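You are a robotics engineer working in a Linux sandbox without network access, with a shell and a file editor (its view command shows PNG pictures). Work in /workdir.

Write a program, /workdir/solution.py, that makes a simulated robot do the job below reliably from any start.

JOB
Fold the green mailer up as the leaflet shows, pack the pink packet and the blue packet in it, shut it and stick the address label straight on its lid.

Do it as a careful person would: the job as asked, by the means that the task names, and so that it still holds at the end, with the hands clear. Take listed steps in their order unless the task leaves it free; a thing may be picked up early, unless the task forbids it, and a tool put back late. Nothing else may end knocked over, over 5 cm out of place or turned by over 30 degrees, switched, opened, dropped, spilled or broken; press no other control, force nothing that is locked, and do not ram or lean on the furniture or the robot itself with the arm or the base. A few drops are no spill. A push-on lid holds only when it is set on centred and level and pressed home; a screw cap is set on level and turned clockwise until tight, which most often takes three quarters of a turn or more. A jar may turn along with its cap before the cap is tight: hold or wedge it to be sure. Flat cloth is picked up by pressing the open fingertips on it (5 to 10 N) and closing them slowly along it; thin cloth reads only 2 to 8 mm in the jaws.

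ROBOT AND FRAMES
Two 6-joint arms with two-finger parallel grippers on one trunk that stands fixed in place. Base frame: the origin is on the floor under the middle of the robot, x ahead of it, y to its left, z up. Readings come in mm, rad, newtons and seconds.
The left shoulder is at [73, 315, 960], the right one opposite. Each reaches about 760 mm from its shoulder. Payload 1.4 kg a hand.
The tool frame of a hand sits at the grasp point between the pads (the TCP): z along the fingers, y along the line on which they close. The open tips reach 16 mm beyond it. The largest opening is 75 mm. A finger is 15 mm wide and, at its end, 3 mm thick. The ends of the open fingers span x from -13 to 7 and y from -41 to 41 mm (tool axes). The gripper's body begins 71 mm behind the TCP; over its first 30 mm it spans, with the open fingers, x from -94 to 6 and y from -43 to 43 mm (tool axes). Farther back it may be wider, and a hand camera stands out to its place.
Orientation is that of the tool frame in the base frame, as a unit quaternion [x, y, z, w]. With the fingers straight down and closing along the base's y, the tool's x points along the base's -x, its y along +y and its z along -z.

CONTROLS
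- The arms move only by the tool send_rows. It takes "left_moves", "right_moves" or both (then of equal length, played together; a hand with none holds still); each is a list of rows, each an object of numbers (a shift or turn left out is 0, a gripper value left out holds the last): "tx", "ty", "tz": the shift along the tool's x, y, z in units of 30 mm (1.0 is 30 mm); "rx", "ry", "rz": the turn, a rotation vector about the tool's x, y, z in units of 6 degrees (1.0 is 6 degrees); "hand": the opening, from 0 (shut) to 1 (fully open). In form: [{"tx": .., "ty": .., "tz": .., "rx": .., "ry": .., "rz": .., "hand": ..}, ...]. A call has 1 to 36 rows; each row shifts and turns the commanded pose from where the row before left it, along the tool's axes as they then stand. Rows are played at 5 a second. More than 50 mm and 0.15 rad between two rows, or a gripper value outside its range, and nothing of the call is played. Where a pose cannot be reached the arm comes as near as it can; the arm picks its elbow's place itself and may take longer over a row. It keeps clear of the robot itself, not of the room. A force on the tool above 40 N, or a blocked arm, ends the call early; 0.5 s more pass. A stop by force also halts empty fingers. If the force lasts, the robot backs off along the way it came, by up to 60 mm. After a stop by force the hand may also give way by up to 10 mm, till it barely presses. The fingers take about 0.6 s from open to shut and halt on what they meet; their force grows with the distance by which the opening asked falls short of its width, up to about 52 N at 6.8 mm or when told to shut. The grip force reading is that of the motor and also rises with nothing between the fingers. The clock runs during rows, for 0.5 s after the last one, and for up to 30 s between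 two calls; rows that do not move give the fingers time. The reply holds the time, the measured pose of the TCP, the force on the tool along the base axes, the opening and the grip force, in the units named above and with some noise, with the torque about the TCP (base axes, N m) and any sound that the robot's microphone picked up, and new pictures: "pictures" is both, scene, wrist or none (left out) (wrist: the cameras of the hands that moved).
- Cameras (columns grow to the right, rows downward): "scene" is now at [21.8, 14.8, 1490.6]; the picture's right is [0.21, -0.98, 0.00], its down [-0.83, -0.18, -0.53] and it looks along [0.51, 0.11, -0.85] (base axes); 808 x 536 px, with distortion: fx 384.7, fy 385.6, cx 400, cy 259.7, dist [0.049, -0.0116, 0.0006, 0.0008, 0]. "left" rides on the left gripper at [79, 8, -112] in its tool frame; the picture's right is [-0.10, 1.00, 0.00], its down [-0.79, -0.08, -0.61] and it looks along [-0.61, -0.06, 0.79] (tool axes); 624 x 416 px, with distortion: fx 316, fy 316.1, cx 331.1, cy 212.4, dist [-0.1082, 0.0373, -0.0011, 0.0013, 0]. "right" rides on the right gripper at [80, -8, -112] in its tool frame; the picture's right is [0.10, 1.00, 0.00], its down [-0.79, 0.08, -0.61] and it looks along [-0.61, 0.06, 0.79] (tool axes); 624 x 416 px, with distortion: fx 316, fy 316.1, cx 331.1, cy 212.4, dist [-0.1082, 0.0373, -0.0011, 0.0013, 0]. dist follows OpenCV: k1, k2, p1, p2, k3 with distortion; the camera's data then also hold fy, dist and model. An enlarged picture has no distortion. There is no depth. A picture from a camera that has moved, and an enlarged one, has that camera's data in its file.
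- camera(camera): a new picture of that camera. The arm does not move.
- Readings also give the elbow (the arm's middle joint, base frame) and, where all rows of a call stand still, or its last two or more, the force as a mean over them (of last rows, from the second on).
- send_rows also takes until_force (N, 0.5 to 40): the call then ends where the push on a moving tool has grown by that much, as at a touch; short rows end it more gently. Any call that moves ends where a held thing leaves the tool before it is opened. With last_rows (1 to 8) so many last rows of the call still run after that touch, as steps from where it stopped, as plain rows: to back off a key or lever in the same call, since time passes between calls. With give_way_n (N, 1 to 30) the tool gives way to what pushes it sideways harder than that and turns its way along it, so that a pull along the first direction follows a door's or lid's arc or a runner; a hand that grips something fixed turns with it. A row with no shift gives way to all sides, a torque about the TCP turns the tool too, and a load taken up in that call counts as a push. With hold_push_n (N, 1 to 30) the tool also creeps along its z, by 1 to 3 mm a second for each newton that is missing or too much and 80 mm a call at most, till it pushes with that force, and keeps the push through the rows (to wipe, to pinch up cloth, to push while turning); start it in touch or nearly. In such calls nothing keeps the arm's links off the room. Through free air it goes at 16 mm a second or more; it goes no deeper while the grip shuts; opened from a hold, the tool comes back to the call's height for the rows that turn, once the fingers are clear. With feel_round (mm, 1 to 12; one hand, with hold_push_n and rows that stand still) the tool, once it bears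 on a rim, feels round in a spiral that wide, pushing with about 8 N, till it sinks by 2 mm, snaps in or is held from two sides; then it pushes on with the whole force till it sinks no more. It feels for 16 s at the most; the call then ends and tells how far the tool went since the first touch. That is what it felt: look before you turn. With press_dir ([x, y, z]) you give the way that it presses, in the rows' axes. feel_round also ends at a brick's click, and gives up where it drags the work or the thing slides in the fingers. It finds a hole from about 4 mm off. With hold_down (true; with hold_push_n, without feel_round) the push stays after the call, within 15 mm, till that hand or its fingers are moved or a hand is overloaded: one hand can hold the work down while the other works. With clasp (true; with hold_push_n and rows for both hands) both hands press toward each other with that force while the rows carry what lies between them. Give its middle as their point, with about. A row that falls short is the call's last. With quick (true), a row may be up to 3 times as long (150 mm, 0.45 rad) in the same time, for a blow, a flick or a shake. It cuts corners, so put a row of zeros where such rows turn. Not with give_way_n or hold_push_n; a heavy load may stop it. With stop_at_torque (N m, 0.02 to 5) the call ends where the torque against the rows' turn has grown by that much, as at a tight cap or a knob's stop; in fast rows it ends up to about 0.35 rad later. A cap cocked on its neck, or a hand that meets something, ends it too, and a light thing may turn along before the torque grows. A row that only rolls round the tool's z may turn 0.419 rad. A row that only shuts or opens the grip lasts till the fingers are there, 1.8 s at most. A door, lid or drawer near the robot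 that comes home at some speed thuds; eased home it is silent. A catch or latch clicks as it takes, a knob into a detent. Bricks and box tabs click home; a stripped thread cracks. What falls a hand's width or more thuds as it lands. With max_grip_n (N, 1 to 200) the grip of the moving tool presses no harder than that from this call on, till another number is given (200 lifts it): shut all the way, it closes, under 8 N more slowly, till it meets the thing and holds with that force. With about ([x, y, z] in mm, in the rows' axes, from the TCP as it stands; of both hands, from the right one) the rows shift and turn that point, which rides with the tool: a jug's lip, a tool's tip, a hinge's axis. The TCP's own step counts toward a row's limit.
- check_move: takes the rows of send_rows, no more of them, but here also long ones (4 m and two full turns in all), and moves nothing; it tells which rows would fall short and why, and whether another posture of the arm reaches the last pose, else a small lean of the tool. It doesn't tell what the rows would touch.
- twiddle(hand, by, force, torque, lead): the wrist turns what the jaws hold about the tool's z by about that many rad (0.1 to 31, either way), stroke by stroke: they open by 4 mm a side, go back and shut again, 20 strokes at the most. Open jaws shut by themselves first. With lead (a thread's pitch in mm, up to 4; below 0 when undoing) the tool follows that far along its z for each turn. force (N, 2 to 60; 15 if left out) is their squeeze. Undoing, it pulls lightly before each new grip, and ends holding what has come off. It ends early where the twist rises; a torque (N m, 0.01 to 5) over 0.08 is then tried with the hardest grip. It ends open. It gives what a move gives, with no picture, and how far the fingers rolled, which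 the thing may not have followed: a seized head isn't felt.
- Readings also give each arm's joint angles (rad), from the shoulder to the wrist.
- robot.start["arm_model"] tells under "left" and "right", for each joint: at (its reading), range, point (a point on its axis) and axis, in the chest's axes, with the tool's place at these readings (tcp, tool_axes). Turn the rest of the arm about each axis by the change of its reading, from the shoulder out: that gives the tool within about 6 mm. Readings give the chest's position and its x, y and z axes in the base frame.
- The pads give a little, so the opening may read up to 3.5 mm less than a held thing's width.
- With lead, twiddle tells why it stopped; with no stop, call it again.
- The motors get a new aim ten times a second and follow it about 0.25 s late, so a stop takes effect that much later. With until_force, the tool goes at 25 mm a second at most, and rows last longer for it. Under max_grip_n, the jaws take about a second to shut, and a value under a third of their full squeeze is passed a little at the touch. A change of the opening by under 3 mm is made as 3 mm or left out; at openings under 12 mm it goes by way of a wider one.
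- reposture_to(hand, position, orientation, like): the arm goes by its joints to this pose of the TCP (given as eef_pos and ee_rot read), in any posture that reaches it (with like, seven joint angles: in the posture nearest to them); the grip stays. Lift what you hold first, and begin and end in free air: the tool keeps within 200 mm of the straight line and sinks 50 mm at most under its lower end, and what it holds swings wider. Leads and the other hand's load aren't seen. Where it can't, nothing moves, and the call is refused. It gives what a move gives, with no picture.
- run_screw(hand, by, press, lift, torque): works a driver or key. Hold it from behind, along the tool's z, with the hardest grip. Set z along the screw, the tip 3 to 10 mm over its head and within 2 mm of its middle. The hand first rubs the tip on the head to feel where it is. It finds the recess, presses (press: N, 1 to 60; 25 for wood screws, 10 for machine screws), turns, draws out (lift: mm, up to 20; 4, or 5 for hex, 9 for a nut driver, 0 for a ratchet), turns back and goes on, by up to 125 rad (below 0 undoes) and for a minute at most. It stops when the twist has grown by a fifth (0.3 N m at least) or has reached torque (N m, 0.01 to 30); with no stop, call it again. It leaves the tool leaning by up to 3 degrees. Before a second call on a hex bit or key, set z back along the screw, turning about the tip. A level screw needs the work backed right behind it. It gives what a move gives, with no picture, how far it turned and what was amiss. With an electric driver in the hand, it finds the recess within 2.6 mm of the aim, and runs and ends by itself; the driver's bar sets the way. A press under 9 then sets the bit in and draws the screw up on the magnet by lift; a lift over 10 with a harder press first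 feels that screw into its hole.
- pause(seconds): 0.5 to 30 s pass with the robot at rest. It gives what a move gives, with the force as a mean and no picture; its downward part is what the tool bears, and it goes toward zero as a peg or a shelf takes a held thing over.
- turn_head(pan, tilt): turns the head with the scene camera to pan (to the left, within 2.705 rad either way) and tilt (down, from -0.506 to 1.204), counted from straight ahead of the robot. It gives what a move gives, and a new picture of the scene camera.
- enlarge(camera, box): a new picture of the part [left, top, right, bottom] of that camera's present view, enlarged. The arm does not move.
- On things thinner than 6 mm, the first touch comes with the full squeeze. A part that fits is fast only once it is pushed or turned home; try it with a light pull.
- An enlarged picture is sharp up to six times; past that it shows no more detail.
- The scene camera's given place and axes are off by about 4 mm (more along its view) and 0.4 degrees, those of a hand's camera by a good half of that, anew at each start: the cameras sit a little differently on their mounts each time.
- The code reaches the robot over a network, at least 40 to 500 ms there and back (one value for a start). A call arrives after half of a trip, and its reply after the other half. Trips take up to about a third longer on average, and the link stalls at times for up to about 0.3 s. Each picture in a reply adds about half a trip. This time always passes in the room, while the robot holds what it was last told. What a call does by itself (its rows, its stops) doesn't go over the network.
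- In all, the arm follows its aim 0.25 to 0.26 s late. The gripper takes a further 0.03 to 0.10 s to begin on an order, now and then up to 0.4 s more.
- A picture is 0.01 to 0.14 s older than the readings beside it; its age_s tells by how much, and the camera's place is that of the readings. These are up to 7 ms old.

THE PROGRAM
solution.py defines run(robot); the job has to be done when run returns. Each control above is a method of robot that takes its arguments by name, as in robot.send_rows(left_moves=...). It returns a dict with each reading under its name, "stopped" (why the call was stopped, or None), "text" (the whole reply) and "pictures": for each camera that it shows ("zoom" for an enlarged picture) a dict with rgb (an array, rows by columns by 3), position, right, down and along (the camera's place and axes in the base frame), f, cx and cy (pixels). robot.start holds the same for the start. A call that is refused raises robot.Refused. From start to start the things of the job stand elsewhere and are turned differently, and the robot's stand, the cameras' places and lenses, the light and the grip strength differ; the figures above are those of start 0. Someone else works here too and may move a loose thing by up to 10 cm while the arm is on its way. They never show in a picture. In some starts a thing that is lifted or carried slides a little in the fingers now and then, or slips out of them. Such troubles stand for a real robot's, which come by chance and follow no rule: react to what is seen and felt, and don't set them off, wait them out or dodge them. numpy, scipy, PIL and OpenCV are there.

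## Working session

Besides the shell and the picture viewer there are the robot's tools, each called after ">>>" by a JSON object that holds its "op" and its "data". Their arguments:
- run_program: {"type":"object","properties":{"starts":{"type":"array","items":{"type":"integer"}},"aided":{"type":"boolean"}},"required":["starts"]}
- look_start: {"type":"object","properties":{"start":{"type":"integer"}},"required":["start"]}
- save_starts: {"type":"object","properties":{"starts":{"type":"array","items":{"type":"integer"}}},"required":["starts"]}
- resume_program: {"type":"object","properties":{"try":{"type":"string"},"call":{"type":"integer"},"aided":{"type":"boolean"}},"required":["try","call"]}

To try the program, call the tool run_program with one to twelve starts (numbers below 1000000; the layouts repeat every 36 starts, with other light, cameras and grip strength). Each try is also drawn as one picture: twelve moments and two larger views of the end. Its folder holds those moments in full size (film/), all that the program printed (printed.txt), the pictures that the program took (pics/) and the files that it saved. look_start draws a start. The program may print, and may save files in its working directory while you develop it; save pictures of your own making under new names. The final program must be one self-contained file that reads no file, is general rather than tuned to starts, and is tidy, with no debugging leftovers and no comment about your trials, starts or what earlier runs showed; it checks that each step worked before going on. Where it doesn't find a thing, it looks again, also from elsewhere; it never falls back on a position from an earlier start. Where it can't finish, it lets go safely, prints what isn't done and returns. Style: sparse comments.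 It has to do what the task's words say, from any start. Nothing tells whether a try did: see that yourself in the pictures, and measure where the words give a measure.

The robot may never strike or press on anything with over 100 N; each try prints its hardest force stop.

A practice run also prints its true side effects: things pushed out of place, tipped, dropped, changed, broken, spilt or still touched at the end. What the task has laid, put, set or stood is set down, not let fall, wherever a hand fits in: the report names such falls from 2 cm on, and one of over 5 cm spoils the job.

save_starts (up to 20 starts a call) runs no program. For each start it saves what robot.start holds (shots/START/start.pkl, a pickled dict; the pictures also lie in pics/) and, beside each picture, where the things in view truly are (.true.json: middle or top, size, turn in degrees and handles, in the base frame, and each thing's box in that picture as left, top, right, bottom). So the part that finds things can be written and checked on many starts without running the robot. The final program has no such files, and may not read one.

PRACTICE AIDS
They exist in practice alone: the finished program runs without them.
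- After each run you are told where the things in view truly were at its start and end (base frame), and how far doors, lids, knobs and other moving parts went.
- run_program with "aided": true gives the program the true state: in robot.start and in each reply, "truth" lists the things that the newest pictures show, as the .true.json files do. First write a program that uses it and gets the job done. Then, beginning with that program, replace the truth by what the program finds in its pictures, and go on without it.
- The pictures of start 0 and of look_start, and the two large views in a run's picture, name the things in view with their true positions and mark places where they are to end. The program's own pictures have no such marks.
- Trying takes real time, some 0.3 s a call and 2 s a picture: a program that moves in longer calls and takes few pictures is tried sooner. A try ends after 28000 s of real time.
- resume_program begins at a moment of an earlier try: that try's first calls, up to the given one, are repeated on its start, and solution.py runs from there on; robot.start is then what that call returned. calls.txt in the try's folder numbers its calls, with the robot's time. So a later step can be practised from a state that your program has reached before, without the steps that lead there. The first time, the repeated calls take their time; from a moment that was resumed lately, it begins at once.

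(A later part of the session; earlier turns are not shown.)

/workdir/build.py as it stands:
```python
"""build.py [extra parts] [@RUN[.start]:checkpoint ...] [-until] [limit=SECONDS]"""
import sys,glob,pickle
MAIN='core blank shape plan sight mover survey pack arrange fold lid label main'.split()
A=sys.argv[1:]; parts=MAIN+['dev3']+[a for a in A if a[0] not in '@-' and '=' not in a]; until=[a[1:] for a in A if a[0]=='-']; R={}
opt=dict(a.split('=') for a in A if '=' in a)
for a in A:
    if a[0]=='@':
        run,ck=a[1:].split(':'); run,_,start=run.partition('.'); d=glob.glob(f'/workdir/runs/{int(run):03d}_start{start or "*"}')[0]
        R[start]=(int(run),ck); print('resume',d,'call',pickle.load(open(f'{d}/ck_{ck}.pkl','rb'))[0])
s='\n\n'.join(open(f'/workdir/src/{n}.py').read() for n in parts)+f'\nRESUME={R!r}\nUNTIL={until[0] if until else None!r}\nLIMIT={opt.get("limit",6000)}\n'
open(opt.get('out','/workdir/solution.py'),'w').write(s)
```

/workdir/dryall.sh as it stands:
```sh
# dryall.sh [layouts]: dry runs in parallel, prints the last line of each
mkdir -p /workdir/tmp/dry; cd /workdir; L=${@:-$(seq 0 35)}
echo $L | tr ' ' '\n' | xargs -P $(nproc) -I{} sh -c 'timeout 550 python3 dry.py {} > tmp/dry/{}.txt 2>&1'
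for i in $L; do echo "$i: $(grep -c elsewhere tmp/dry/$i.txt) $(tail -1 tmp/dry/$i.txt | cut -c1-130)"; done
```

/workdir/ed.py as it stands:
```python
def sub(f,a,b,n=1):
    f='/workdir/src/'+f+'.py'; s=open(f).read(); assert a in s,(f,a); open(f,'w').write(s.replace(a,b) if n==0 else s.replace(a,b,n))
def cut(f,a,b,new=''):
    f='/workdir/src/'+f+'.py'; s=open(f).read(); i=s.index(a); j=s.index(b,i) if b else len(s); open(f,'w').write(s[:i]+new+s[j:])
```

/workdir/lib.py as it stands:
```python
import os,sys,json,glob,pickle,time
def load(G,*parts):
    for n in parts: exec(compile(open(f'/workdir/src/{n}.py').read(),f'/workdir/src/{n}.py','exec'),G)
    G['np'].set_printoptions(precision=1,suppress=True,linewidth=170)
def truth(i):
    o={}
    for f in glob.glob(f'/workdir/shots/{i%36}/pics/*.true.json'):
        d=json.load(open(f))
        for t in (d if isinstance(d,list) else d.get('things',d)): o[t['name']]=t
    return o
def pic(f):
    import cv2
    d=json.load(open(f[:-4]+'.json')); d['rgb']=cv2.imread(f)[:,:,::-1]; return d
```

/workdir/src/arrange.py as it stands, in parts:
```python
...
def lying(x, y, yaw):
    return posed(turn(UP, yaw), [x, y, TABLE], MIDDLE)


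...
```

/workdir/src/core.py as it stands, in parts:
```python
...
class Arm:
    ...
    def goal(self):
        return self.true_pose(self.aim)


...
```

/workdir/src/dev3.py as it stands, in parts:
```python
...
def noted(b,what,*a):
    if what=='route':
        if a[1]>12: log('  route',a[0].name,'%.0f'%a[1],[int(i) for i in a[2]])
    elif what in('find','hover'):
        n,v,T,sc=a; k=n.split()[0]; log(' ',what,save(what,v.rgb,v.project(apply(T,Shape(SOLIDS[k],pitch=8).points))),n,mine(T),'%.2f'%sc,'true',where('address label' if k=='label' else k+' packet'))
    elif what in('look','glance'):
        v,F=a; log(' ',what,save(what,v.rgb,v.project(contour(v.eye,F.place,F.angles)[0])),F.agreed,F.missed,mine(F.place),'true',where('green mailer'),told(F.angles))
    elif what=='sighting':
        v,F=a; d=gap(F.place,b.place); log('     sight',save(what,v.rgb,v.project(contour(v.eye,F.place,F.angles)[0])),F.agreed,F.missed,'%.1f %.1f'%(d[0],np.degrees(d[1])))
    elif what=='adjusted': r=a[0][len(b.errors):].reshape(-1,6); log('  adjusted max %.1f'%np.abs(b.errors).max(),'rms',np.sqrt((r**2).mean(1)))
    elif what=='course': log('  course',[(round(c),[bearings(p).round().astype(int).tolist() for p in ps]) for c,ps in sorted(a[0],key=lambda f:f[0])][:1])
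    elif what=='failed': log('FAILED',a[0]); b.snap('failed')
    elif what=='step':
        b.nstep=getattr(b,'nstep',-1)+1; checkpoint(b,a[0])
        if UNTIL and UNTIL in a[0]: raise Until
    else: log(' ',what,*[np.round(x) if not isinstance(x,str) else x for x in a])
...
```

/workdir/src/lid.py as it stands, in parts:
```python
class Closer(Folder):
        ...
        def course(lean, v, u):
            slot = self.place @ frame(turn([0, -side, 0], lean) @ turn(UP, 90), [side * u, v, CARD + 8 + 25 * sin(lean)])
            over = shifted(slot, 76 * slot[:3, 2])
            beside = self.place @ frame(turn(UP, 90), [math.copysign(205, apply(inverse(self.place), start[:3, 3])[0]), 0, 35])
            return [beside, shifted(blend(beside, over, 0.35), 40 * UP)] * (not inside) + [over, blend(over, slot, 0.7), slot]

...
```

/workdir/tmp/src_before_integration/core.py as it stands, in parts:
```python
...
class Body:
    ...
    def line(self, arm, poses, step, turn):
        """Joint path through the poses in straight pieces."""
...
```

```bash
cd /workdir && cat tmp/dry_a.txt; cat tmp/dry/27.txt | cut -c1-220 | tail -40; cat src/arrange.py; cat dry.py
```

```text
24: 4 DONE 1119 s cpu 77
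25: 2 DONE 1062 s cpu 62
== find the things [0, 0, 0] 0 0 s cpu 1
table [878, 487, 740] -5 {'pink': '[475, 291, 749] 174', 'blue': '[516, 187, 749] -34', 'feeder': '[389, -369, 815] -124'}
== lay the blank out [535, -111, 740] 85 5 s cpu 1
  course [(787, [[462, -91, 128], [436, -57, 152], [427, -61, -168], [405, -39, -125], [429, -31, -93]])]
  plan carry the blue packet [-1, 0, 0, 15, 0] {}
  set [-0.  1.  0.]
  plan slide the blank [2, 4, 0, 0, 0, -7, -1, -2] {}
  course [(190, [[425, -56, 86], [384, -50, 51], [431, -72, 15], [429, -47, -20], [342, -58, -59], [429, -55, -99]])]
  plan slide the blank [2, 4, 0, 0, 0, -25, -4, 0] {}
  course [(107, [[446, -56, 127], [398, -41, 162], [389, -34, -163], [400, -30, -127], [430, -32, -93]])]
  plan slide the blank [2, 4, 0, 0, 0, -10, -2, 1] {}
  course [(587, [[445, -52, 152], [414, -54, -164], [422, -32, -126], [424, -32, -92]])]
  plan slide the blank [1, 4, 0, 0, 0, 0, 0, 0] {}
  course [(205, [[438, -48, 113], [415, -34, 79], [394, -62, 45], [436, -49, 11], [425, -33, -23], [364, -53, -60], [429, -56, -99]])]
  plan slide the blank [1, 4, 0, 0, 0, 0, 0, 0] {}
  course [(199, [[419, -44, 83], [398, -64, 46], [432, -71, 14], [429, -33, -21], [371, -54, -58], [430, -61, -98]])]
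  plan slide the blank [3, 5, 10, -1, 0, 0, 0, 0] {}
  course [(361, [[424, -40, 125], [416, -43, 158], [405, -47, -167], [425, -29, -127], [424, -30, -93]])]
  plan slide the blank [2, 4, 0, 0, 0, -16, -3, 2] {}
  course [(85, [[400, -35, 157], [381, -29, -166], [397, -27, -129], [430, -32, -93]])]
  plan slide the blank [2, 4, 1, 0, 0, 0, 0, 0] {}
  course [(90, [[388, -42, -179], [422, -35, -151], [408, -27, -121], [430, -32, -93]])]
  plan slide the blank [0, 9, 25, -4, -3, -10, -4, -1] {}
  course [(62, [[399, -31, -153], [406, -30, -122], [430, -32, -93]])]
  plan slide the blank [8, 9, 0, 0, 0, 0, 0, 0] {}
  course [(42, [[403, -28, -124], [430, -32, -93]])]
  plan slide the blank [7, 2, 0, 0, 0, 0, 0, 0] {}
  course [(23, [[428, -33, -92]])]
  plan slide the blank [7, 2, 9, -1, -1, 0, 0, 0] {}
Could not lay the blank out: the blank does not slide into place.
STOPPED the blank does not slide into place lay_out:137 arrange:131
HOLDS = np.array([(u, v, CARD + 1) for u, v in symmetric([(112, -88), (155, 0), (112, 88), (102, 188)]) + [(0, -95), (0, 262)]])
LID_HOLDS = np.array([(-64, 10, 66), (64, 10, 66)])
MIDDLE = np.array([0.0, 55.0, 0.0])
FRONT = [(-88, -59, 0), (88, -59, 0)]
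DETOUR = [(0, -70, 30), (0, -90, 90), (0, -30, 30)]
SPOT = [(0, -1, 70), (0, -190, 190), (0, -45, 45)]


def gripping(u, v, direction, camera=1):
    """Fingers flat on both faces of the unfolded blank, their tips at (u, v)."""
    return aimed([u, v, CARD / 2], [cos(direction), sin(direction), 0], [camera * sin(direction), -camera * cos(direction), 0])


def lying(x, y, yaw):
    return posed(turn(UP, yaw), [x, y, TABLE], MIDDLE)


def bearings(place):
    return np.r_[apply(place, MIDDLE)[:2], heading(place)]


def between(one, two, share):
    change = bearings(two) - bearings(one)
    return lying(*bearings(one) + share * np.r_[change[:2], (change[2] + 180) % 360 - 180])


class Arranger(Carrier):
    """Brings the mailer to where there is room to work on it."""

    def spot(self, beyond, y, yaw):
        """A place that far beyond the nearest one at which the mailer faces the robot and lies well on the table."""
        place = frame(turn(UP, yaw - 90), [365, y, TABLE])
        return shifted(place, [beyond + max(0, 18 - self.on_table(apply(place, FRONT)).min()), 0, 0])

    def course(self, goal, leeway):
        """Places by which the flat blank gets past the fixed things to about the goal."""
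        self.furnish(*PACKETS)
        room, points, found = self.room, thinned(self.card(np.eye(4)), 12), []
        self.furnish()
        start, end = bearings(self.place), bearings(goal)
        for swing in np.array([0, -360]) + (end[2] - start[2]) % 360:
            legs = math.ceil(max(abs(swing) / 38, np.linalg.norm(end[:2] - start[:2]) / 130, 1))
            line = np.linspace(start, [*end[:2], start[2] + swing], legs + 1)

            def misfit(x):
                stops = line + np.r_[NONE, x].reshape(-1, 3)
                along = [lying(*p + share * (q - p)) for p, q in zip(stops, stops[1:]) for share in (0.3, 0.65, 1)]
                lack = [np.r_[20 - room.distances(apply(place, points))[len(TRUNK.solids):], 95 - self.on_table(apply(place, MIDDLE))] for place in along]
                lack.append(18 - self.on_table(apply(along[-1], FRONT)))
                return np.r_[np.maximum(np.concatenate(lack), 0), x * np.r_[[0.04, 0.04, 1] * (legs - 1), np.array([1.5, 0.7, 3]) / leeway]]

            if abs(swing) < 250:
                fit = least_squares(misfit, np.zeros(3 * legs), x_scale=30, max_nfev=25, ftol=0.01)
                found.append((fit.cost + 20 * legs, [lying(*stop) for stop in line[1:] + fit.x.reshape(-1, 3)]))
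        self.noted("course", found)
        return min(found, key=lambda f: f[0])[1]

    def clear_way(self, places):
        """Set aside the packets that lie where the blank will pass or where the hands will work."""
        swept = [self.card(between(p, q, share)) for p, q in zip([self.place, *places], places) for share in (0, 0.25, 0.5, 0.75, 1)]
        work = apply(places[-1], Chart((-225, -60), (226, 240), 15, 0).points.reshape(-1, 3))
        taken, corner = thinned(np.concatenate([*swept, work]), 10), inverse(self.table)
        for colour in sorted(self.loose.keys() & PACKETS, key=lambda name: -self.loose[name][1, 3]):
            self.furnish(colour)
            room = self.room
            self.furnish()

            def free(pose):
                return (np.abs(apply(inverse(pose), taken)[:, :2]) - [41, 25]).max(1).min()

            def fitness(pose):
                edge = apply(pose, Shape(PACKET).points)
                near = min(room.distances(edge).min() - 10, self.on_table(edge).min(), pose[0, 3] - 285, 28)
                return min(free(pose), 60) + 3 * near - 0.05 * gap(pose, self.loose[colour])[0]

            if free(self.loose[colour]) < 12:
                grid = Chart((-570, -200), (-280, -60), 18, 9).points.reshape(-1, 3)
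                aside = max((self.table @ frame(None, point) for point in grid), key=fitness)
                if free(aside) > free(self.loose[colour]) + 15:
                    self.carry(colour, lambda yaw: [aside @ frame(turn(UP, yaw), height * UP) for height in (26, -2)], [(0, -20, 20)], self.plan)

    def drag(self, goal):
        """Slide the mailer under two fingertips; the one that goes the farther presses the harder."""
        places = [between(self.place, goal, share) for share in np.linspace(0, 1, 11)]
        holds, spacing = (LID_HOLDS, 100) if self.angles["lid"] == 90 else (HOLDS, 230)
        tracks = np.array([apply(place, holds) for place in places]).transpose(1, 0, 2)
        speeds = np.gradient(tracks, axis=1) + 1e-3

        def hands(k, one, two, *leans):
            out = {}
            for arm, i, lean in zip(self.arms, (one, two), (leans[:3], leans[3:])):
                push = np.clip(16 * np.linalg.norm(speeds[i]) / np.linalg.norm(speeds[[one, two]], axis=(1, 2)).max(), 6, 13)
                out[arm] = fingertip(arm, tracks[i, k], *lean)._replace(force=push * (0.5 * unit(speeds[i, k]) - UP))
            return out

        def still(touches, height, pressing=0):
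            return {arm: backed(t, height * UP, force=t.force * UP * pressing) for arm, t in touches.items()}

        def stages(*settings):
            return [self.stage(hands(k, *settings), place=places[k]) for k in (0, 5, 10)] + [
                self.stage(still(hands(k, *settings), 0, 1), place=places[k]) for k in (0, 10)]

        def awkwardness(pair):
            reach = [np.linalg.norm((tracks[i] - arm.shoulder)[:, :2], axis=1) for i, arm in zip(pair, self.arms)]
            return np.abs(np.subtract(reach, 350)).max(1).sum() + 2 * max(0, 290 - tracks[pair, :, 0].min())

        usable = [i for i, track in enumerate(tracks) if self.on_table(track).min() > 15 and (holds[i, 1] >= 0 or self.angles["front"] < 4)]
        pairs = sorted(((i, j) for i in usable for j in usable if np.linalg.norm(holds[i] - holds[j]) > spacing), key=awkwardness)
        settings = self.plan("slide the blank", stages, FINGERTIP * 2, ways=pairs[:3])
        steps = [hands(k, *settings) for k in range(len(places))]
        for arm, touch in still(steps[0], 30).items():
            self.travel(arm, touch)
        self.glance()
        self.glide(still(steps[0], 0), still(steps[0], 0, 0.5), still(steps[0], 0, 1), *steps,
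                   still(steps[-1], 0, 1), still(steps[-1], 0, 0.5), still(steps[-1], 0), still(steps[-1], 50))
        self.place = between(self.place, goal, 0.85)
        self.rest()
        self.look()

    def arrange(self, goal, leeway=3):
        for _ in range(12):
            places = self.course(goal, leeway)
            self.clear_way(places)
            distance, angle = gap(self.place, places[-1])
            if distance < 12 and angle < 0.09:
                return
            try:
                self.drag(places[0])
            except NoRoom:
                self.drag(between(self.place, places[0], 0.45))
        raise Failed("the blank does not slide into place")

    def lay_out(self):
        """Turn the blank to face the robot and touch it with each hand, which tells how far the fingertips stand from their camera."""
        self.furnish(*PACKETS)
        _, spot = self.best(lambda *s: [self.stage({}, place=self.spot(*s))], [(12, -1, 70), SPOT[1], (5, -45, 45)], [(0, -140, 0)])
        self.arrange(self.spot(*spot))
        for arm in self.arms:
            touch = fingertip(arm, apply(self.place, [-60 * arm.side, 0, CARD]))._replace(force=-6 * UP)
            self.press({arm: touch})
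            self.glance()
            self.contacts.append((arm, arm.loaded))
            self.leave(arm, 40 * UP)
            self.rest(arm)
        self.adjust()

    def front_grip(self, place, angles, u, slant, side=1):
        pose = place @ panel_pose("front", {**self.angles, **angles}) @ gripping(side * u, -82, 90 + side * slant, side)
        return Touch(pose, at=apply(inverse(pose) @ place, [side * u, -59, 0]), on=("front", ("front ear", side)))

    def grasp(self, arm, touch, away, opening=40, check=None):
        self.approach(arm, backed(touch, NONE, opening=opening), away, check)
        self.hold(arm, 1, 0, max_grip_n=200)
        if not 1.0 < arm.opening < 5.0:
            raise Failed(f"the {arm.name} hand did not get hold of the card")

    def slid(self, goal, side, u, slant, *detour):
        places = [lying(*bearings(between(self.place, goal, share)) + sin(180 * share) * np.array(detour or 0)) for share in np.linspace(0, 1, 5)]
        return [self.stage({self.hand(side): self.front_grip(place, {}, u, slant, side)}, place=place) for place in places]

    def slide(self, goal, side, *grip):
        arm, (first, *later) = self.hand(side), self.slid(goal, side, *grip)
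        self.grasp(arm, first.hands[arm], 60 * UP, 30, self.glance)
        self.glide(*[stage.hands for stage in later])
        self.settle(arm)
        self.place = goal

    def bring(self, goal):
        """Move the mailer: under the fingertips while it is flat or shut, else by its front wall."""
        if self.angles["front"] < 60 or self.angles["lid"] == 90:
            return self.arrange(goal, 1)
        side, *grip = self.plan("move the box", partial(self.slid, goal), [(0, -40, 40), (0, -25, 40), *DETOUR], ways=[(1,), (-1,)])
        self.slide(goal, side, *grip)
        self.leave(self.hand(side), 65 * UP, 24)
        self.rest()
        self.look()

    def prepare(self, what, make, ranges, others=(), ways=((),)):
        """Plan a step, after moving the mailer if there is more room for the step elsewhere."""
        def elsewhere(*settings):
            self.place = self.spot(*settings[-3:])
            stages, self.place = [self.stage({}), *make(*settings[:-3])], here
            return stages

        here, (least, settings) = self.place, self.best(make, ranges, others, ways)
        if least < 1:
            guesses = [(*guess, 0, y, 0) for y in (110, -110) for guess in ([liked for liked, _, _ in ranges], *others)]
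            better, moved = self.best(elsewhere, ranges + SPOT, [(*settings[-len(ranges):], 0, here[1, 3], heading(here) + 90), *guesses], ways)
            self.noted("elsewhere", what, least, better, moved[-3:])
            if better > max(least + 3, -4):
                self.bring(self.spot(*moved[-3:]))
                least, settings = self.best(make, ranges, [moved[-3 - len(ranges):-3]], ways)
        return self.approved(what, make, least, settings)
"""dry.py LAYOUT [words]: runs the job on a kinematic stand-in; draws the planned stages whose title has one of the words."""
import sys,pickle,os,time
os.environ['OMP_NUM_THREADS']=os.environ['OPENBLAS_NUM_THREADS']='1'
sys.path.insert(0,'/workdir')
from lib import load,truth
load(globals(),*'core blank shape plan sight mover survey pack arrange fold lid label main dev3'.split())
cv2.setNumThreads(1)
RESUME={}; UNTIL=os.environ.get('UNTIL'); LIMIT=1e9; DRY=True; log=print; SHOTS=[]; WORDS=sys.argv[2:]
def draw(b,st,tag):
    polys=[]
    for n,T in folded(st.angles).items():
        o=np.array(PANELS[n][3],float); polys.append((apply(st.place@T,np.c_[o,np.full(len(o),1.5)]),(70,170,70)))
    sol=[(apply(t.pose,V),(200,140,90) if a.side>0 else (90,140,220)) for a,t in st.hands.items() for V in hand_shape(t.opening).solids]+[(V,(170,170,170)) for V in b.room.solids[4:] if V[:,2].max()<900]
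    for V,col in sol:
        h=ConvexHull(V)
        for s,e in zip(h.simplices,h.equations): polys.append((V[s],tuple(float(c*(.65+.35*e[:3]@[-.4,.3,.85])) for c in col)))
    ims=[]; u=unit(st.place[:3,0]*[1,1,0]); v=np.cross(UP,u)
    for right,up in((u,v),(u,UP),(v,UP)):
        near=np.cross(right,up); im=np.full((250,310,3),245,np.uint8); c=st.place[:3,3]+30*v+[0,0,110]
        for V,col in sorted(polys,key=lambda p:(p[0]@near).mean()):
            p=np.c_[155+(V-c)@right*.6,150-(V-c)@up*.6].round().astype(np.int32); cv2.fillPoly(im,[p],col)
            if len(V)>3: cv2.polylines(im,[p],True,(0,70,0),1)
        ims.append(im)
    cv2.putText(ims[0],tag,(4,16),0,.5,(0,0,0)); SHOTS.append(np.vstack(ims))
def drawn(b,what,stages):
    if any(w in what for w in WORDS):
        for st in stages: draw(b,st,what)
ROWS=[0]
class Any(float):
    def __lt__(a,b): return b!=55
    def __gt__(a,b): return True
def play(self,paths,grips=None,leads=None,**o):
    st=self.parted(paths,grips or{},leads or{}); n=len(next(iter(st.values()))); ROWS[0]+=n*.2+.8
    for a in paths:
        if self.sightings:
            w={}
            for i,(q,g,lead) in enumerate(st[a]):
                o=self.hand(a.side); op=(a.grip if g is None else g)*WIDEST; m=margins(self.stage({a:Touch(a.true_pose(q),op),o:Touch(o.true_pose(st[o][i][0]) if o in st else o.goal,o.grip*WIDEST)}),self.room)
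                C,J=a.links(q+lead+LAG*a.way); m['cmd']=min(TRUNK.distances(apply(C,hand_shape(4*round(op/4)).points)).min()-14,TRUNK.distances(J[2:]).min()-58)
                P=apply(a.true_pose(q),hand_shape(4*round(op/4)).points); fixed=[k for k,V in enumerate(self.room.solids) if k>1 and V[:,2].max()>775]
                m['fixed']=min(self.room.distances(P)[fixed].min(),self.room.distances(limbs(a,q)[1])[fixed].min()-45)-4; m['table']=m[a.name+' table']; m['hands']+=3
                for k in('cmd','fixed','table','hands'):
                    if m[k]<min(float(os.environ.get('NEAR',0)),w.get(k,[99])[0]): w[k]=(round(m[k]),i+1)
            if w: print('  NEAR',a.name,w,len(st[a]),' '.join(f'{f.name}:{f.lineno}' for f in traceback.extract_stack()[2:-1]))
        for r in self.rows(a,st[a]):
            d=30*np.linalg.norm([r['tx'],r['ty'],r['tz']]); t=np.radians(6)*np.linalg.norm([r['rx'],r['ry'],r['rz']])
            if d>49 or t>.147: print('ROW TOO LONG',d,t)
        a.q=a.aim+FLEX*a.lead/(1/STIFFNESS+FLEX); a.opening=Any(); a.read=a.links(a.q)[0]
    return True
class Fake:
    class Refused(Exception): pass
    def __init__(s,i): s.start=pickle.load(open(f'/workdir/shots/{i%36}/start.pkl','rb'))
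    def __getattr__(s,n): return lambda **k:s.start if n!="pause" else {"text":""}
def calibrate(b):
    t=truth(LAYOUT); P=lambda n,z:frame(turn(UP,t[n]['yaw']),[*t[n]['centre'][:2],z])
    b.table=pickle.load(open('/workdir/tmp/tables.pkl','rb'))[LAYOUT]
    b.place=P('green mailer',740); b.loose={c:P(c+' packet',749) for c in PACKETS if c+' packet' in t}
    for c in PACKETS: b.loose.setdefault(c,b.table@frame(None,[-400-100*(c=='pink'),-120,9]))
    b.loose['label']=b.loose['feeder']=P('address label',815) if 'address label' in t else b.table@frame(turn(UP,-90),[-330,-900,75])
    if not all(n in t for n in('address label','pink packet','blue packet')): print('GUESSED',[n for n in('address label','pink packet','blue packet') if n not in t])
    b.table=pickle.load(open('/workdir/tmp/tables.pkl','rb'))[LAYOUT]
    tall=lambda x,y:apply(b.table,np.r_[block((x,-25),y,(-50,0)),block((x+70,45),y,[270])])
    b.others=[tall(-215,(-535 if LAYOUT==10 else -455,-25)),tall(-220,(-1500,-1160)),apply(b.table,block((-420,-320),(-1200,-1070),(-50,35)))]
    b.furnish(); b.sightings=[1]
    for a in b.arms: b.play({a:[a.solve(b.resting(a).pose)]})
    print('table',mine(b.table),{n:mine(T) for n,T in b.loose.items() if n!='label'})
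Body.clicks=property(lambda s:2,lambda s,v:None); Body.play=play; Body.settle=lambda *a,**k:None; Mover.drawn=drawn; Surveyor.calibrate=calibrate
Mover.trace=Mover.snap=Surveyor.glance=Surveyor.adjust=Surveyor.hand_view=lambda *a,**k:None
def look(b,*c): b.place=lying(*bearings(b.place))
Surveyor.look=look; Surveyor.find=lambda b,n:b.loose[n]
match=lambda v,c,pose,*a:(pose,1)
Labeller.label_at=lambda b,g:g if b.label_laid or not b.label_hold else None
_noted=noted
Mover.noted=lambda b,what,*a:None if what=='hover' else _noted(b,what,*a)
checkpoint=lambda b,n:print('==',n,mine(b.place),'%.0f s cpu %.0f'%(ROWS[0],time.process_time()))
def fail(b,what,*a):
    if what=='failed' and not os.environ.get('GO') and not (RAKED and RAKED.pop()): raise Until(str(a[0])+' '+' '.join(f'{f.name}:{f.lineno}' for f in traceback.extract_tb(a[0].__traceback__)[1:]))
    if what!='hover': _noted(b,what,*a)
Mover.noted=fail
_rake=Carrier.rake
def rake(b,c):
    _rake(b,c); T=b.loose[c]; b.loose[c]=shifted(T,60*unit([400,max(260,240+b.place[1,3]),T[2,3]]-T[:3,3])); b.furnish(); RAKED.append(1)
Carrier.rake=rake; RAKED=[]
if __name__=='__main__':
    CK=sys.argv[1].split(':'); LAYOUT=int(CK[len(CK)>1])
    if len(CK)>1: checkpoint=lambda b,n,N=[0],c=checkpoint:(c(b,n),N.append(0),len(N)>2+int(os.environ.get('MORE',0)) and sys.exit())
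    try: b=restore(Fake(LAYOUT),f'/workdir/runs/{int(CK[0]):03d}_start{CK[1]}/ck_{CK[2]}.pkl') if len(CK)>1 else Worker(Fake(LAYOUT)); b.work(); print('DONE %.0f s cpu %.0f'%(ROWS[0],time.process_time()))
    except Until as e: print('STOPPED',e)
    finally:
        if SHOTS: cv2.imwrite('/workdir/tmp/a.png',np.hstack(SHOTS[-5:]))
```

```bash
cd /workdir && time sh dryall.sh 30 31 32 33 34 35
```

```text
30: 2 DONE 1156 s cpu 77
31: 1 DONE 1062 s cpu 54
32: 4 DONE 1171 s cpu 71
33: 4 DONE 1120 s cpu 88
34: 2 DONE 1056 s cpu 53
35: 3 DONE 1117 s cpu 67
real	3m54.639s
user	6m49.722s
sys	0m0.409s
```

```bash
cd /workdir && python3 - <<'E'
exec(open('/workdir/ed.py').read())
sub('arrange','''    def course(self, goal, leeway):
        """Places by which the flat blank gets past the fixed things to about the goal."""''','''    def course(self, goal, leeway, begun):
        """The turn and the places by which the flat blank gets past the fixed things to about the goal. A begun turn is kept up."""''')
sub('arrange','''            if abs(swing) < 250:
                fit = least_squares(misfit, np.zeros(3 * legs), x_scale=30, max_nfev=25, ftol=0.01)
                found.append((fit.cost + 20 * legs, [lying(*stop) for stop in line[1:] + fit.x.reshape(-1, 3)]))
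        self.noted("course", found)
        return min(found, key=lambda f: f[0])[1]''','''            if abs(swing - begun) < (120 if begun else 250):
                for nearer in (0, 25, 50):
                    fit = least_squares(misfit, np.tile([-nearer, 0.0, 0.0], legs), x_scale=30, max_nfev=25, ftol=0.01)
                    found.append((fit.cost + 20 * legs, swing, [lying(*stop) for stop in line[1:] + fit.x.reshape(-1, 3)]))
        self.noted("course", found)
        return min(found, key=lambda f: f[0])[1:]''')
sub('arrange','''        for _ in range(12):
            places = self.course(goal, leeway)''','''        swing = 0
        for _ in range(12):
            swing, places = self.course(goal, leeway, swing)''')
sub('dev3','for c,ps in sorted','for c,_,ps in sorted')
E
sh dryall.sh 27 5; grep course tmp/dry/27.txt tmp/dry/5.txt | cut -c1-200; python3 build.py limit=6800
```

```text
27: 2 DONE 1216 s cpu 62
5: 4 DONE 1183 s cpu 102
tmp/dry/27.txt:  course [(198, [[386, -6, 52], [405, -106, 12], [438, -68, -21], [311, -19, -54], [420, -39, -90]])]
tmp/dry/27.txt:  course [(126, [[337, -16, 20], [415, -23, -17], [309, -15, -52], [420, -38, -91]])]
tmp/dry/27.txt:  course [(115, [[367, -19, -4], [388, -21, -33], [308, -28, -60], [421, -38, -91]])]
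tmp/dry/27.txt:  course [(92, [[386, -21, -30], [308, -25, -59], [421, -38, -91]])]
tmp/dry/27.txt:  course [(67, [[308, -27, -57], [422, -37, -91]])]
tmp/dry/27.txt:  course [(57, [[365, -63, -72], [429, -44, -95]])]
tmp/dry/27.txt:  course [(45, [[429, -48, -96]])]
tmp/dry/27.txt:  course [(22, [[430, -32, -93]])]
tmp/dry/27.txt:  course [(22, [[430, -32, -93]])]
tmp/dry/5.txt:  course [(73, [[350, 60, -36], [323, 60, -71], [440, 16, -108]])]
tmp/dry/5.txt:  course [(50, [[315, 62, -69], [440, 15, -108]])]
tmp/dry/5.txt:  course [(44, [[351, 41, -85], [440, 16, -108]])]
tmp/dry/5.txt:  course [(23, [[440, 16, -108]])]
tmp/dry/5.txt:  course [(23, [[440, 16, -108]])]
tmp/dry/5.txt:  course [(23, [[440, 16, -108]])]
```

>>> {"op": "run_program", "data": {"starts": [24,25,26,27,28,29,30,31,32,33,34,35], "aided": true}}

```text
start 24: the program ran to its end; ended at 1592 s after 874 calls; force stops 0; side effects: none; picture: runs/090_start24/film.png
truly, at the start (base frame, mm): green mailer middle [436.0, -132.0, 741.0], turned -105.0 degrees; pink packet middle [416.0, 154.0, 749.0], turned 43.0 degrees; green mailer inside top [440.0, -133.0, 743.0], turned -105.0 degrees; blue packet middle [543.0, 253.0, 749.0], turned 24.0 degrees; address label middle [624.0, -416.0, 815.0], turned -122.0 degrees; green mailer left front ear middle [380.0, -1.0, 741.0], turned to -0.0 degrees (shut 90.0, open 0.0); green mailer left inner wall middle [487.0, 51.0, 741.0], turned to 0.0 degrees (shut 90.0, open 0.0); green mailer left wall top middle [477.0, 18.0, 741.0], turned to 0.0 degrees (shut 90.0, open 0.0); green mailer left outer wall middle [468.0, -16.0, 741.0], turned to -0.0 degrees (shut 90.0, open 0.0); green mailer right inner wall middle [386.0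, -314.0, 741.0], turned to 0.0 degrees (shut 90.0, open 0.0); green mailer front wall middle [349.0, -108.0, 741.0], turned to 0.0 degrees (shut 90.0, open 0.0); green mailer right wall top middle [395.0, -281.0, 741.0], turned to 0.0 degrees (shut 90.0, open 0.0); green mailer right front ear middle [321.0, -215.0, 741.0], turned to -0.0 degrees (shut 90.0, open 0.0); green mailer left back ear middle [552.0, -48.0, 741.0], turned to 0.0 degrees (shut 90.0, open 0.0); teal swab middle [485.0, -673.0, 755.0], turned -5.0 degrees; green mailer right outer wall middle [404.0, -247.0, 741.0], turned to -0.0 degrees (shut 90.0, open 0.0)
truly, at the end (base frame, mm): green mailer middle [383.0, -9.0, 741.0], turned -92.0 degrees; pink packet middle [387.0, -50.0, 752.0], turned -5.0 degrees; green mailer inside top [387.0, -10.0, 743.0], turned -92.0 degrees; blue packet middle [396.0, 30.0, 752.0], turned -9.0 degrees; address label middle [624.0, -416.0, 815.0], turned -122.0 degrees; green mailer left wall top middle [386.0, 76.0, 805.0], turned to 87.3 degrees (shut 90.0, open 0.0); green mailer left lid wing middle [381.0, 62.0, 801.0], turned to 103.0 degrees (shut 90.0, open 0.0); green mailer left front ear middle [353.0, 77.0, 772.0], turned to 89.5 degrees (shut 90.0, open 0.0); green mailer left outer wall middle [386.0, 79.0, 773.0], turned to 89.6 degrees (shut 90.0, open 0.0); green mailer left inner wall middle [386.0, 72.0, 774.0], turned to 92.0 degrees (shut 90.0, open 0.0); green mailer tuck flap middle [330.0, -8.0, 812.0], turned to 102.9 degrees (shut 90.0, open 0.0); green mailer lid middle [387.0, -10.0, 822.0], turned to 71.1 degrees (shut 90.0, open 0.0); green mailer right wall top middle [381.0, -95.0, 805.0], turned to 89.9 degrees (shut 90.0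, open 0.0); green mailer front wall middle [325.0, -8.0, 773.0], turned to 90.2 degrees (shut 90.0, open 0.0); green mailer right lid wing middle [377.0, -85.0, 800.0], turned to 93.3 degrees (shut 90.0, open 0.0); teal swab middle [485.0, -673.0, 755.0], turned -5.0 degrees
truly, parts that move: green mailer left front ear turns from 90 (shut) to 0 (open) degrees: -0 at the start, -64.2 to 142.7 on the way, 89.5 at the end; green mailer left inner wall turns from 90 (shut) to 0 (open) degrees: 0 at the start, 0 to 107 on the way, 92 at the end; green mailer left wall top turns from 90 (shut) to 0 (open) degrees: 0 at the start, -0.1 to 89.6 on the way, 87.3 at the end; green mailer left outer wall turns from 90 (shut) to 0 (open) degrees: -0 at the start, -0 to 90.4 on the way, 89.6 at the end; green mailer right inner wall turns from 90 (shut) to 0 (open) degrees: 0 at the start, 0 to 110.2 on the way, 89.5 at the end; green mailer front wall turns from 90 (shut) to 0 (open) degrees: 0 at the start, 0 to 156.6 on the way, 90.2 at the end; green mailer right wall top turns from 90 (shut) to 0 (open) degrees: 0 at the start, -0.1 to 90.3 on the way, 89.9 at the end; green mailer right front ear turns from 90 (shut) to 0 (open) degrees: -0 at the start, -64.2 to 141.8 on the way, 89.5 at the end

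start 25: the program ran to its end; ended at 1312 s after 667 calls; force stops 0; side effects: none; picture: runs/090_start25/film.png
truly, at the start (base frame, mm): green mailer middle [390.0, -9.0, 742.0], turned -90.0 degrees; pink packet middle [367.0, 291.0, 749.0], turned -114.0 degrees; green mailer inside top [394.0, -9.0, 743.0], turned -90.0 degrees; blue packet middle [596.0, 221.0, 749.0], turned 99.0 degrees; address label middle [543.0, -362.0, 815.0], turned -86.0 degrees; green mailer right front ear middle [301.0, -120.0, 742.0], turned to -0.0 degrees (shut 90.0, open 0.0); green mailer right outer wall middle [390.0, -129.0, 742.0], turned to 0.0 degrees (shut 90.0, open 0.0); green mailer right wall top middle [390.0, -163.0, 742.0], turned to -0.0 degrees (shut 90.0, open 0.0); green mailer right inner wall middle [390.0, -198.0, 742.0], turned to -0.0 degrees (shut 90.0, open 0.0); green mailer front wall middle [300.0, -9.0, 742.0], turned to -0.0 degrees (shut 90.0, open 0.0); green mailer left front ear middle [301.0, 102.0, 742.0], turned to 0.0 degrees (shut 90.0, open 0.0); green mailer right back ear middle [479.0, -120.0, 742.0], turned to -0.0 degrees (shut 90.0, open 0.0); green mailer left wall top middle [390.0, 146.0, 742.0], turned to -0.0 degrees (shut 90.0, open 0.0); green mailer left outer wall middle [390.0, 111.0, 742.0], turned to 0.0 degrees (shut 90.0, open 0.0); green mailer left inner wall middle [390.0, 181.0, 742.0], turned to -0.0 degrees (shut 90.0, open 0.0); green mailer back wall middle [481.0, -8.0, 742.0], turned to -0.1 degrees (shut 90.0, open 0.0)
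truly, at the end (base frame, mm): green mailer middle [380.0, -205.0, 741.0], turned -78.0 degrees; pink packet middle [388.0, -240.0, 752.0], turned -167.0 degrees; green mailer inside top [384.0, -204.0, 743.0], turned -78.0 degrees; blue packet middle [375.0, -179.0, 752.0], turned -169.0 degrees; address label middle [543.0, -362.0, 815.0], turned -86.0 degrees; green mailer tuck flap middle [346.0, -212.0, 892.0], turned to 67.5 degrees (shut 90.0, open 0.0); green mailer right lid wing middle [401.0, -277.0, 839.0], turned to 93.8 degrees (shut 90.0, open 0.0); green mailer right wall top middle [397.0, -288.0, 804.0], turned to 90.7 degrees (shut 90.0, open 0.0); green mailer right front ear middle [365.0, -295.0, 772.0], turned to 89.5 degrees (shut 90.0, open 0.0); green mailer lid middle [404.0, -200.0, 852.0], turned to 34.1 degrees (shut 90.0, open 0.0); green mailer right outer wall middle [398.0, -291.0, 773.0], turned to 89.6 degrees (shut 90.0, open 0.0); green mailer right inner wall middle [397.0, -284.0, 773.0], turned to 88.6 degrees (shut 90.0, open 0.0); green mailer front wall middle [322.0, -217.0, 773.0], turned to 89.4 degrees (shut 90.0, open 0.0); green mailer left lid wing middle [371.0, -133.0, 839.0], turned to 103.2 degrees (shut 90.0, open 0.0); green mailer back wall middle [437.0, -193.0, 773.0], turned to 91.0 degrees (shut 90.0, open 0.0); green mailer left wall top middle [363.0, -121.0, 804.0], turned to 90.7 degrees (shut 90.0, open 0.0)
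truly, parts that move: green mailer right front ear turns from 90 (shut) to 0 (open) degrees: -0 at the start, -69.3 to 143.1 on the way, 89.5 at the end; green mailer right outer wall turns from 90 (shut) to 0 (open) degrees: 0 at the start, 0 to 90.4 on the way, 89.6 at the end; green mailer right wall top turns from 90 (shut) to 0 (open) degrees: -0 at the start, -0 to 93.4 on the way, 90.7 at the end; green mailer right inner wall turns from 90 (shut) to 0 (open) degrees: -0 at the start, -0 to 108.9 on the way, 88.6 at the end; green mailer front wall turns from 90 (shut) to 0 (open) degrees: -0 at the start, -0 to 158.2 on the way, 89.4 at the end; green mailer left front ear turns from 90 (shut) to 0 (open) degrees: 0 at the start, -69.3 to 141.5 on the way, 89.5 at the end; green mailer right back ear turns from 90 (shut) to 0 (open) degrees: -0 at the start, -48.8 to 145 on the way, 89.5 at the end; green mailer left wall top turns from 90 (shut) to 0 (open) degrees: -0 at the start, -0 to 98.4 on the way, 90.7 at the end

start 26: the program ran to its end; ended at 1647 s after 865 calls; force stops 0; side effects: none; picture: runs/090_start26/film.png
truly, at the start (base frame, mm): green mailer middle [477.0, -65.0, 741.0], turned -118.0 degrees; pink packet middle [556.0, 313.0, 749.0], turned 113.0 degrees; green mailer inside top [481.0, -67.0, 743.0], turned -118.0 degrees; blue packet middle [649.0, 197.0, 749.0], turned -134.0 degrees; address label middle [544.0, -396.0, 815.0], turned -82.0 degrees; green mailer right wall top middle [404.0, -202.0, 741.0], turned to 0.0 degrees (shut 90.0, open 0.0); green mailer right front ear middle [346.0, -121.0, 741.0], turned to -0.0 degrees (shut 90.0, open 0.0); green mailer right inner wall middle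 [388.0, -232.0, 741.0], turned to 0.0 degrees (shut 90.0, open 0.0); green mailer right outer wall middle [421.0, -171.0, 741.0], turned to -0.0 degrees (shut 90.0, open 0.0); green mailer right back ear middle [503.0, -206.0, 741.0], turned to 0.0 degrees (shut 90.0, open 0.0); green mailer front wall middle [398.0, -23.0, 741.0], turned to 0.0 degrees (shut 90.0, open 0.0); green mailer back wall middle [557.0, -108.0, 741.0], turned to -0.0 degrees (shut 90.0, open 0.0); green mailer right lid wing middle [589.0, -239.0, 741.0], turned to 0.0 degrees (shut 90.0, open 0.0); green mailer left front ear middle [452.0, 75.0, 741.0], turned to -0.0 degrees (shut 90.0, open 0.0); green mailer lid middle [636.0, -150.0, 741.0], turned to -0.0 degrees (shut 90.0, open 0.0); green mailer left outer wall middle [534.0, 40.0, 741.0], turned to -0.0 degrees (shut 90.0, open 0.0)
truly, at the end (base frame, mm): green mailer middle [400.0, -218.0, 741.0], turned -56.0 degrees; pink packet middle [426.0, -246.0, 752.0], turned -146.0 degrees; green mailer inside top [403.0, -215.0, 743.0], turned -56.0 degrees; blue packet middle [379.0, -199.0, 752.0], turned -146.0 degrees; address label middle [544.0, -396.0, 815.0], turned -82.0 degrees; green mailer tuck flap middle [417.0, -206.0, 927.0], turned to 67.8 degrees (shut 90.0, open 0.0); green mailer right lid wing middle [472.0, -270.0, 860.0], turned to 73.6 degrees (shut 90.0, open 0.0); green mailer right wall top middle [447.0, -289.0, 804.0], turned to 93.9 degrees (shut 90.0, open 0.0); green mailer front wall middle [350.0, -250.0, 773.0], turned to 89.9 degrees (shut 90.0, open 0.0); green mailer lid middle [444.0, -188.0, 862.0], turned to 5.2 degrees (shut 90.0, open 0.0); green mailer right outer wall middle [449.0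, -291.0, 773.0], turned to 89.6 degrees (shut 90.0, open 0.0); green mailer right inner wall middle [445.0, -285.0, 773.0], turned to 85.5 degrees (shut 90.0, open 0.0); green mailer left lid wing middle [385.0, -141.0, 860.0], turned to 103.2 degrees (shut 90.0, open 0.0); green mailer left wall top middle [353.0, -147.0, 805.0], turned to 89.5 degrees (shut 90.0, open 0.0); green mailer left front ear middle [325.0, -165.0, 772.0], turned to 89.5 degrees (shut 90.0, open 0.0); green mailer left inner wall middle [355.0, -150.0, 774.0], turned to 89.9 degrees (shut 90.0, open 0.0)
truly, parts that move: green mailer right wall top turns from 90 (shut) to 0 (open) degrees: 0 at the start, 0 to 97.7 on the way, 93.9 at the end; green mailer right front ear turns from 90 (shut) to 0 (open) degrees: -0 at the start, -69.6 to 143.7 on the way, 89.5 at the end; green mailer right inner wall turns from 90 (shut) to 0 (open) degrees: 0 at the start, 0 to 108.2 on the way, 85.5 at the end; green mailer right outer wall turns from 90 (shut) to 0 (open) degrees: -0 at the start, -0 to 90.4 on the way, 89.6 at the end; green mailer right back ear turns from 90 (shut) to 0 (open) degrees: 0 at the start, -50.5 to 143.1 on the way, 89.5 at the end; green mailer front wall turns from 90 (shut) to 0 (open) degrees: 0 at the start, 0 to 158.3 on the way, 89.9 at the end; green mailer back wall turns from 90 (shut) to 0 (open) degrees: -0 at the start, -0 to 161.6 on the way, 90.3 at the end; green mailer right lid wing turns from 90 (shut) to 0 (open) degrees: 0 at the start, -0.7 to 172 on the way, 73.6 at the end

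start 27: the program ran to its end; ended at 1247 s after 512 calls; force stops 1, the hardest at 46 N; side effects: none; picture: runs/090_start27/film.png
truly, at the start (base frame, mm): green mailer middle [535.0, -111.0, 742.0], turned 85.0 degrees; pink packet middle [475.0, 291.0, 749.0], turned 174.0 degrees; green mailer inside top [531.0, -111.0, 743.0], turned 85.0 degrees; blue packet middle [516.0, 187.0, 749.0], turned -34.0 degrees; address label middle [389.0, -369.0, 815.0], turned -124.0 degrees; green mailer right lid wing middle [365.0, 6.0, 742.0], turned to -0.0 degrees (shut 90.0, open 0.0); green mailer left lid wing middle [346.0, -194.0, 742.0], turned to -0.0 degrees (shut 90.0, open 0.0); green mailer tuck flap middle [271.0, -86.0, 741.0], turned to 0.0 degrees (shut 90.0, open 0.0); green mailer lid middle [356.0, -94.0, 742.0], turned to -0.0 degrees (shut 90.0, open 0.0); green mailer right back ear middle [456.0, 8.0, 742.0], turned to -0.0 degrees (shut 90.0, open 0.0); green mailer left back ear middle [436.0, -213.0, 742.0], turned to -0.0 degrees (shut 90.0, open 0.0); green mailer back wall middle [445.0, -102.0, 742.0], turned to -0.0 degrees (shut 90.0, open 0.0); green mailer right inner wall middle [552.0, 77.0, 742.0], turned to -0.0 degrees (shut 90.0, open 0.0); green mailer right wall top middle [549.0, 43.0, 742.0], turned to -0.0 degrees (shut 90.0, open 0.0); green mailer right outer wall middle [546.0, 9.0, 742.0], turned to -0.0 degrees (shut 90.0, open 0.0); label feeder middle [419.0, -390.0, 777.0], turned -124.0 degrees
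truly, at the end (base frame, mm): green mailer middle [371.0, 127.0, 741.0], turned -59.0 degrees; green mailer inside top [374.0, 129.0, 743.0], turned -59.0 degrees; blue packet middle [533.0, 392.0, 749.0], turned -4.0 degrees; address label middle [389.0, -369.0, 815.0], turned -124.0 degrees; green mailer left lid wing middle [399.0, 260.0, 855.0], turned to -0.6 degrees (shut 90.0, open 0.0); label feeder middle [419.0, -390.0, 777.0], turned -124.0 degrees; green mailer tuck flap middle [484.0, 194.0, 930.0], turned to 0.0 degrees (shut 90.0, open 0.0); green mailer left inner wall middle [275.0, 289.0, 742.0], turned to 0.0 degrees (shut 90.0, open 0.0); green mailer left back ear middle [356.0, 222.0, 774.0], turned to 80.7 degrees (shut 90.0, open 0.0); green mailer left wall top middle [292.0, 260.0, 742.0], turned to 0.0 degrees (shut 90.0, open 0.0); green mailer lid middle [450.0, 173.0, 855.0], turned to -23.1 degrees (shut 90.0, open 0.0); teal swab middle [421.0, -560.0, 755.0], turned -5.0 degrees; green mailer left front ear middle [297.0, 186.0, 772.0], turned to 82.2 degrees (shut 90.0, open 0.0); green mailer left outer wall middle [310.0, 230.0, 742.0], turned to 0.5 degrees (shut 90.0, open 0.0); teal swab middle [419.0, -585.0, 755.0], turned -5.0 degrees; oil stained swab middle [417.0, -610.0, 755.0], turned -5.0 degrees
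truly, parts that move: green mailer right lid wing turns from 90 (shut) to 0 (open) degrees: -0 at the start, -0 to 0.2 on the way, 0.2 at the end; green mailer left lid wing turns from 90 (shut) to 0 (open) degrees: -0 at the start, -0.8 to 0.3 on the way, -0.6 at the end; green mailer tuck flap turns from 90 (shut) to 0 (open) degrees: 0 at the start, 0 to 0 on the way, 0 at the end; green mailer lid turns from 90 (shut) to 0 (open) degrees: -0 at the start, -38.6 to 1.8 on the way, -23.1 at the end; green mailer right back ear turns from 90 (shut) to 0 (open) degrees: -0 at the start, -19.7 to 142 on the way, 85.1 at the end; green mailer left back ear turns from 90 (shut) to 0 (open) degrees: -0 at the start, -39.3 to 139.4 on the way, 80.7 at the end; green mailer back wall turns from 90 (shut) to 0 (open) degrees: -0 at the start, -0 to 150.9 on the way, 85 at the end; green mailer right inner wall turns from 90 (shut) to 0 (open) degrees: -0 at the start, -0 to 118 on the way, 68.7 at the end

start 28: the program ran to its end; ended at 1649 s after 810 calls; force stops 0; side effects: none; picture: runs/090_start28/film.png
truly, at the start (base frame, mm): green mailer middle [376.0, 46.0, 741.0], turned -101.0 degrees; pink packet middle [546.0, 224.0, 749.0], turned 124.0 degrees; green mailer inside top [380.0, 45.0, 743.0], turned -101.0 degrees; blue packet middle [393.0, 351.0, 749.0], turned -81.0 degrees; address label middle [507.0, -321.0, 815.0], turned -119.0 degrees; green mailer left front ear middle [309.0, 172.0, 741.0], turned to -0.0 degrees (shut 90.0, open 0.0); green mailer left wall top middle [405.0, 198.0, 741.0], turned to 0.0 degrees (shut 90.0, open 0.0); green mailer left outer wall middle [398.0, 164.0, 741.0], turned to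 -0.0 degrees (shut 90.0, open 0.0); green mailer left inner wall middle [411.0, 232.0, 741.0], turned to 0.0 degrees (shut 90.0, open 0.0); green mailer right front ear middle [268.0, -47.0, 741.0], turned to -0.0 degrees (shut 90.0, open 0.0); green mailer right outer wall middle [354.0, -72.0, 741.0], turned to -0.0 degrees (shut 90.0, open 0.0); green mailer right wall top middle [347.0, -106.0, 741.0], turned to 0.0 degrees (shut 90.0, open 0.0); green mailer front wall middle [287.0, 63.0, 741.0], turned to 0.0 degrees (shut 90.0, open 0.0); green mailer right inner wall middle [341.0, -140.0, 741.0], turned to 0.0 degrees (shut 90.0, open 0.0); green mailer left back ear middle [484.0, 139.0, 741.0], turned to 0.0 degrees (shut 90.0, open 0.0); green mailer right back ear middle [443.0, -80.0, 741.0], turned to 0.0 degrees (shut 90.0, open 0.0)
truly, at the end (base frame, mm): green mailer middle [363.0, -198.0, 741.0], turned -81.0 degrees; pink packet middle [370.0, -237.0, 752.0], turned -171.0 degrees; blue packet middle [357.0, -173.0, 752.0], turned 7.0 degrees; address label middle [365.0, -216.0, 804.0], turned -81.0 degrees; green mailer right wall top middle [376.0, -282.0, 804.0], turned to 90.8 degrees (shut 90.0, open 0.0); green mailer right outer wall middle [377.0, -285.0, 773.0], turned to 89.6 degrees (shut 90.0, open 0.0); green mailer right lid wing middle [375.0, -272.0, 779.0], turned to 94.0 degrees (shut 90.0, open 0.0); green mailer right inner wall middle [376.0, -278.0, 773.0], turned to 88.6 degrees (shut 90.0, open 0.0); green mailer lid middle [363.0, -198.0, 802.0], turned to 91.3 degrees (shut 90.0, open 0.0); green mailer front wall middle [304.0, -207.0, 773.0], turned to 89.4 degrees (shut 90.0, open 0.0); green mailer tuck flap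 middle [307.0, -207.0, 772.0], turned to 88.3 degrees (shut 90.0, open 0.0); label feeder middle [540.0, -339.0, 777.0], turned -119.0 degrees; green mailer back wall middle [420.0, -189.0, 773.0], turned to 91.0 degrees (shut 90.0, open 0.0); teal swab middle [487.0, -567.0, 755.0], turned -1.0 degrees; green mailer left wall top middle [349.0, -114.0, 804.0], turned to 90.8 degrees (shut 90.0, open 0.0); teal swab middle [486.0, -592.0, 755.0], turned -1.0 degrees
truly, parts that move: green mailer left front ear turns from 90 (shut) to 0 (open) degrees: -0 at the start, -71.6 to 142.8 on the way, 89.5 at the end; green mailer left wall top turns from 90 (shut) to 0 (open) degrees: 0 at the start, 0 to 98.2 on the way, 90.8 at the end; green mailer left outer wall turns from 90 (shut) to 0 (open) degrees: -0 at the start, -0 to 90.4 on the way, 89.6 at the end; green mailer left inner wall turns from 90 (shut) to 0 (open) degrees: 0 at the start, 0 to 104 on the way, 88.5 at the end; green mailer right front ear turns from 90 (shut) to 0 (open) degrees: -0 at the start, -71.6 to 143.9 on the way, 89.5 at the end; green mailer right outer wall turns from 90 (shut) to 0 (open) degrees: -0 at the start, -1 to 90.4 on the way, 89.6 at the end; green mailer right wall top turns from 90 (shut) to 0 (open) degrees: 0 at the start, -0.1 to 91.1 on the way, 90.8 at the end; green mailer front wall turns from 90 (shut) to 0 (open) degrees: 0 at the start, 0 to 159 on the way, 89.4 at the end

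start 29: the program ran to its end; ended at 765 s after 358 calls; force stops 0; side effects: none; picture: runs/090_start29/film.png
truly, at the start (base frame, mm): green mailer middle [466.0, -84.0, 741.0], turned -117.0 degrees; pink packet middle [374.0, 210.0, 749.0], turned -122.0 degrees; green mailer inside top [470.0, -85.0, 743.0], turned -117.0 degrees; blue packet middle [562.0, 274.0, 749.0], turned -114.0 degrees; address label middle [440.0, -447.0, 815.0], turned -71.0 degrees; green mailer right front ear middle [336.0, -142.0, 741.0], turned to -0.0 degrees (shut 90.0, open 0.0); green mailer right outer wall middle [412.0, -191.0, 741.0], turned to -0.0 degrees (shut 90.0, open 0.0); green mailer right wall top middle [396.0, -222.0, 741.0], turned to 0.0 degrees (shut 90.0, open 0.0); green mailer right inner wall middle [381.0, -252.0, 741.0], turned to 0.0 degrees (shut 90.0, open 0.0); green mailer front wall middle [386.0, -43.0, 741.0], turned to 0.0 degrees (shut 90.0, open 0.0); green mailer right back ear middle [495.0, -223.0, 741.0], turned to 0.0 degrees (shut 90.0, open 0.0); green mailer back wall middle [547.0, -125.0, 741.0], turned to -0.0 degrees (shut 90.0, open 0.0); green mailer left front ear middle [437.0, 56.0, 741.0], turned to -0.0 degrees (shut 90.0, open 0.0); green mailer right lid wing middle [581.0, -255.0, 741.0], turned to 0.0 degrees (shut 90.0, open 0.0); green mailer left outer wall middle [521.0, 23.0, 741.0], turned to -0.0 degrees (shut 90.0, open 0.0); label feeder middle [475.0, -435.0, 777.0], turned -71.0 degrees
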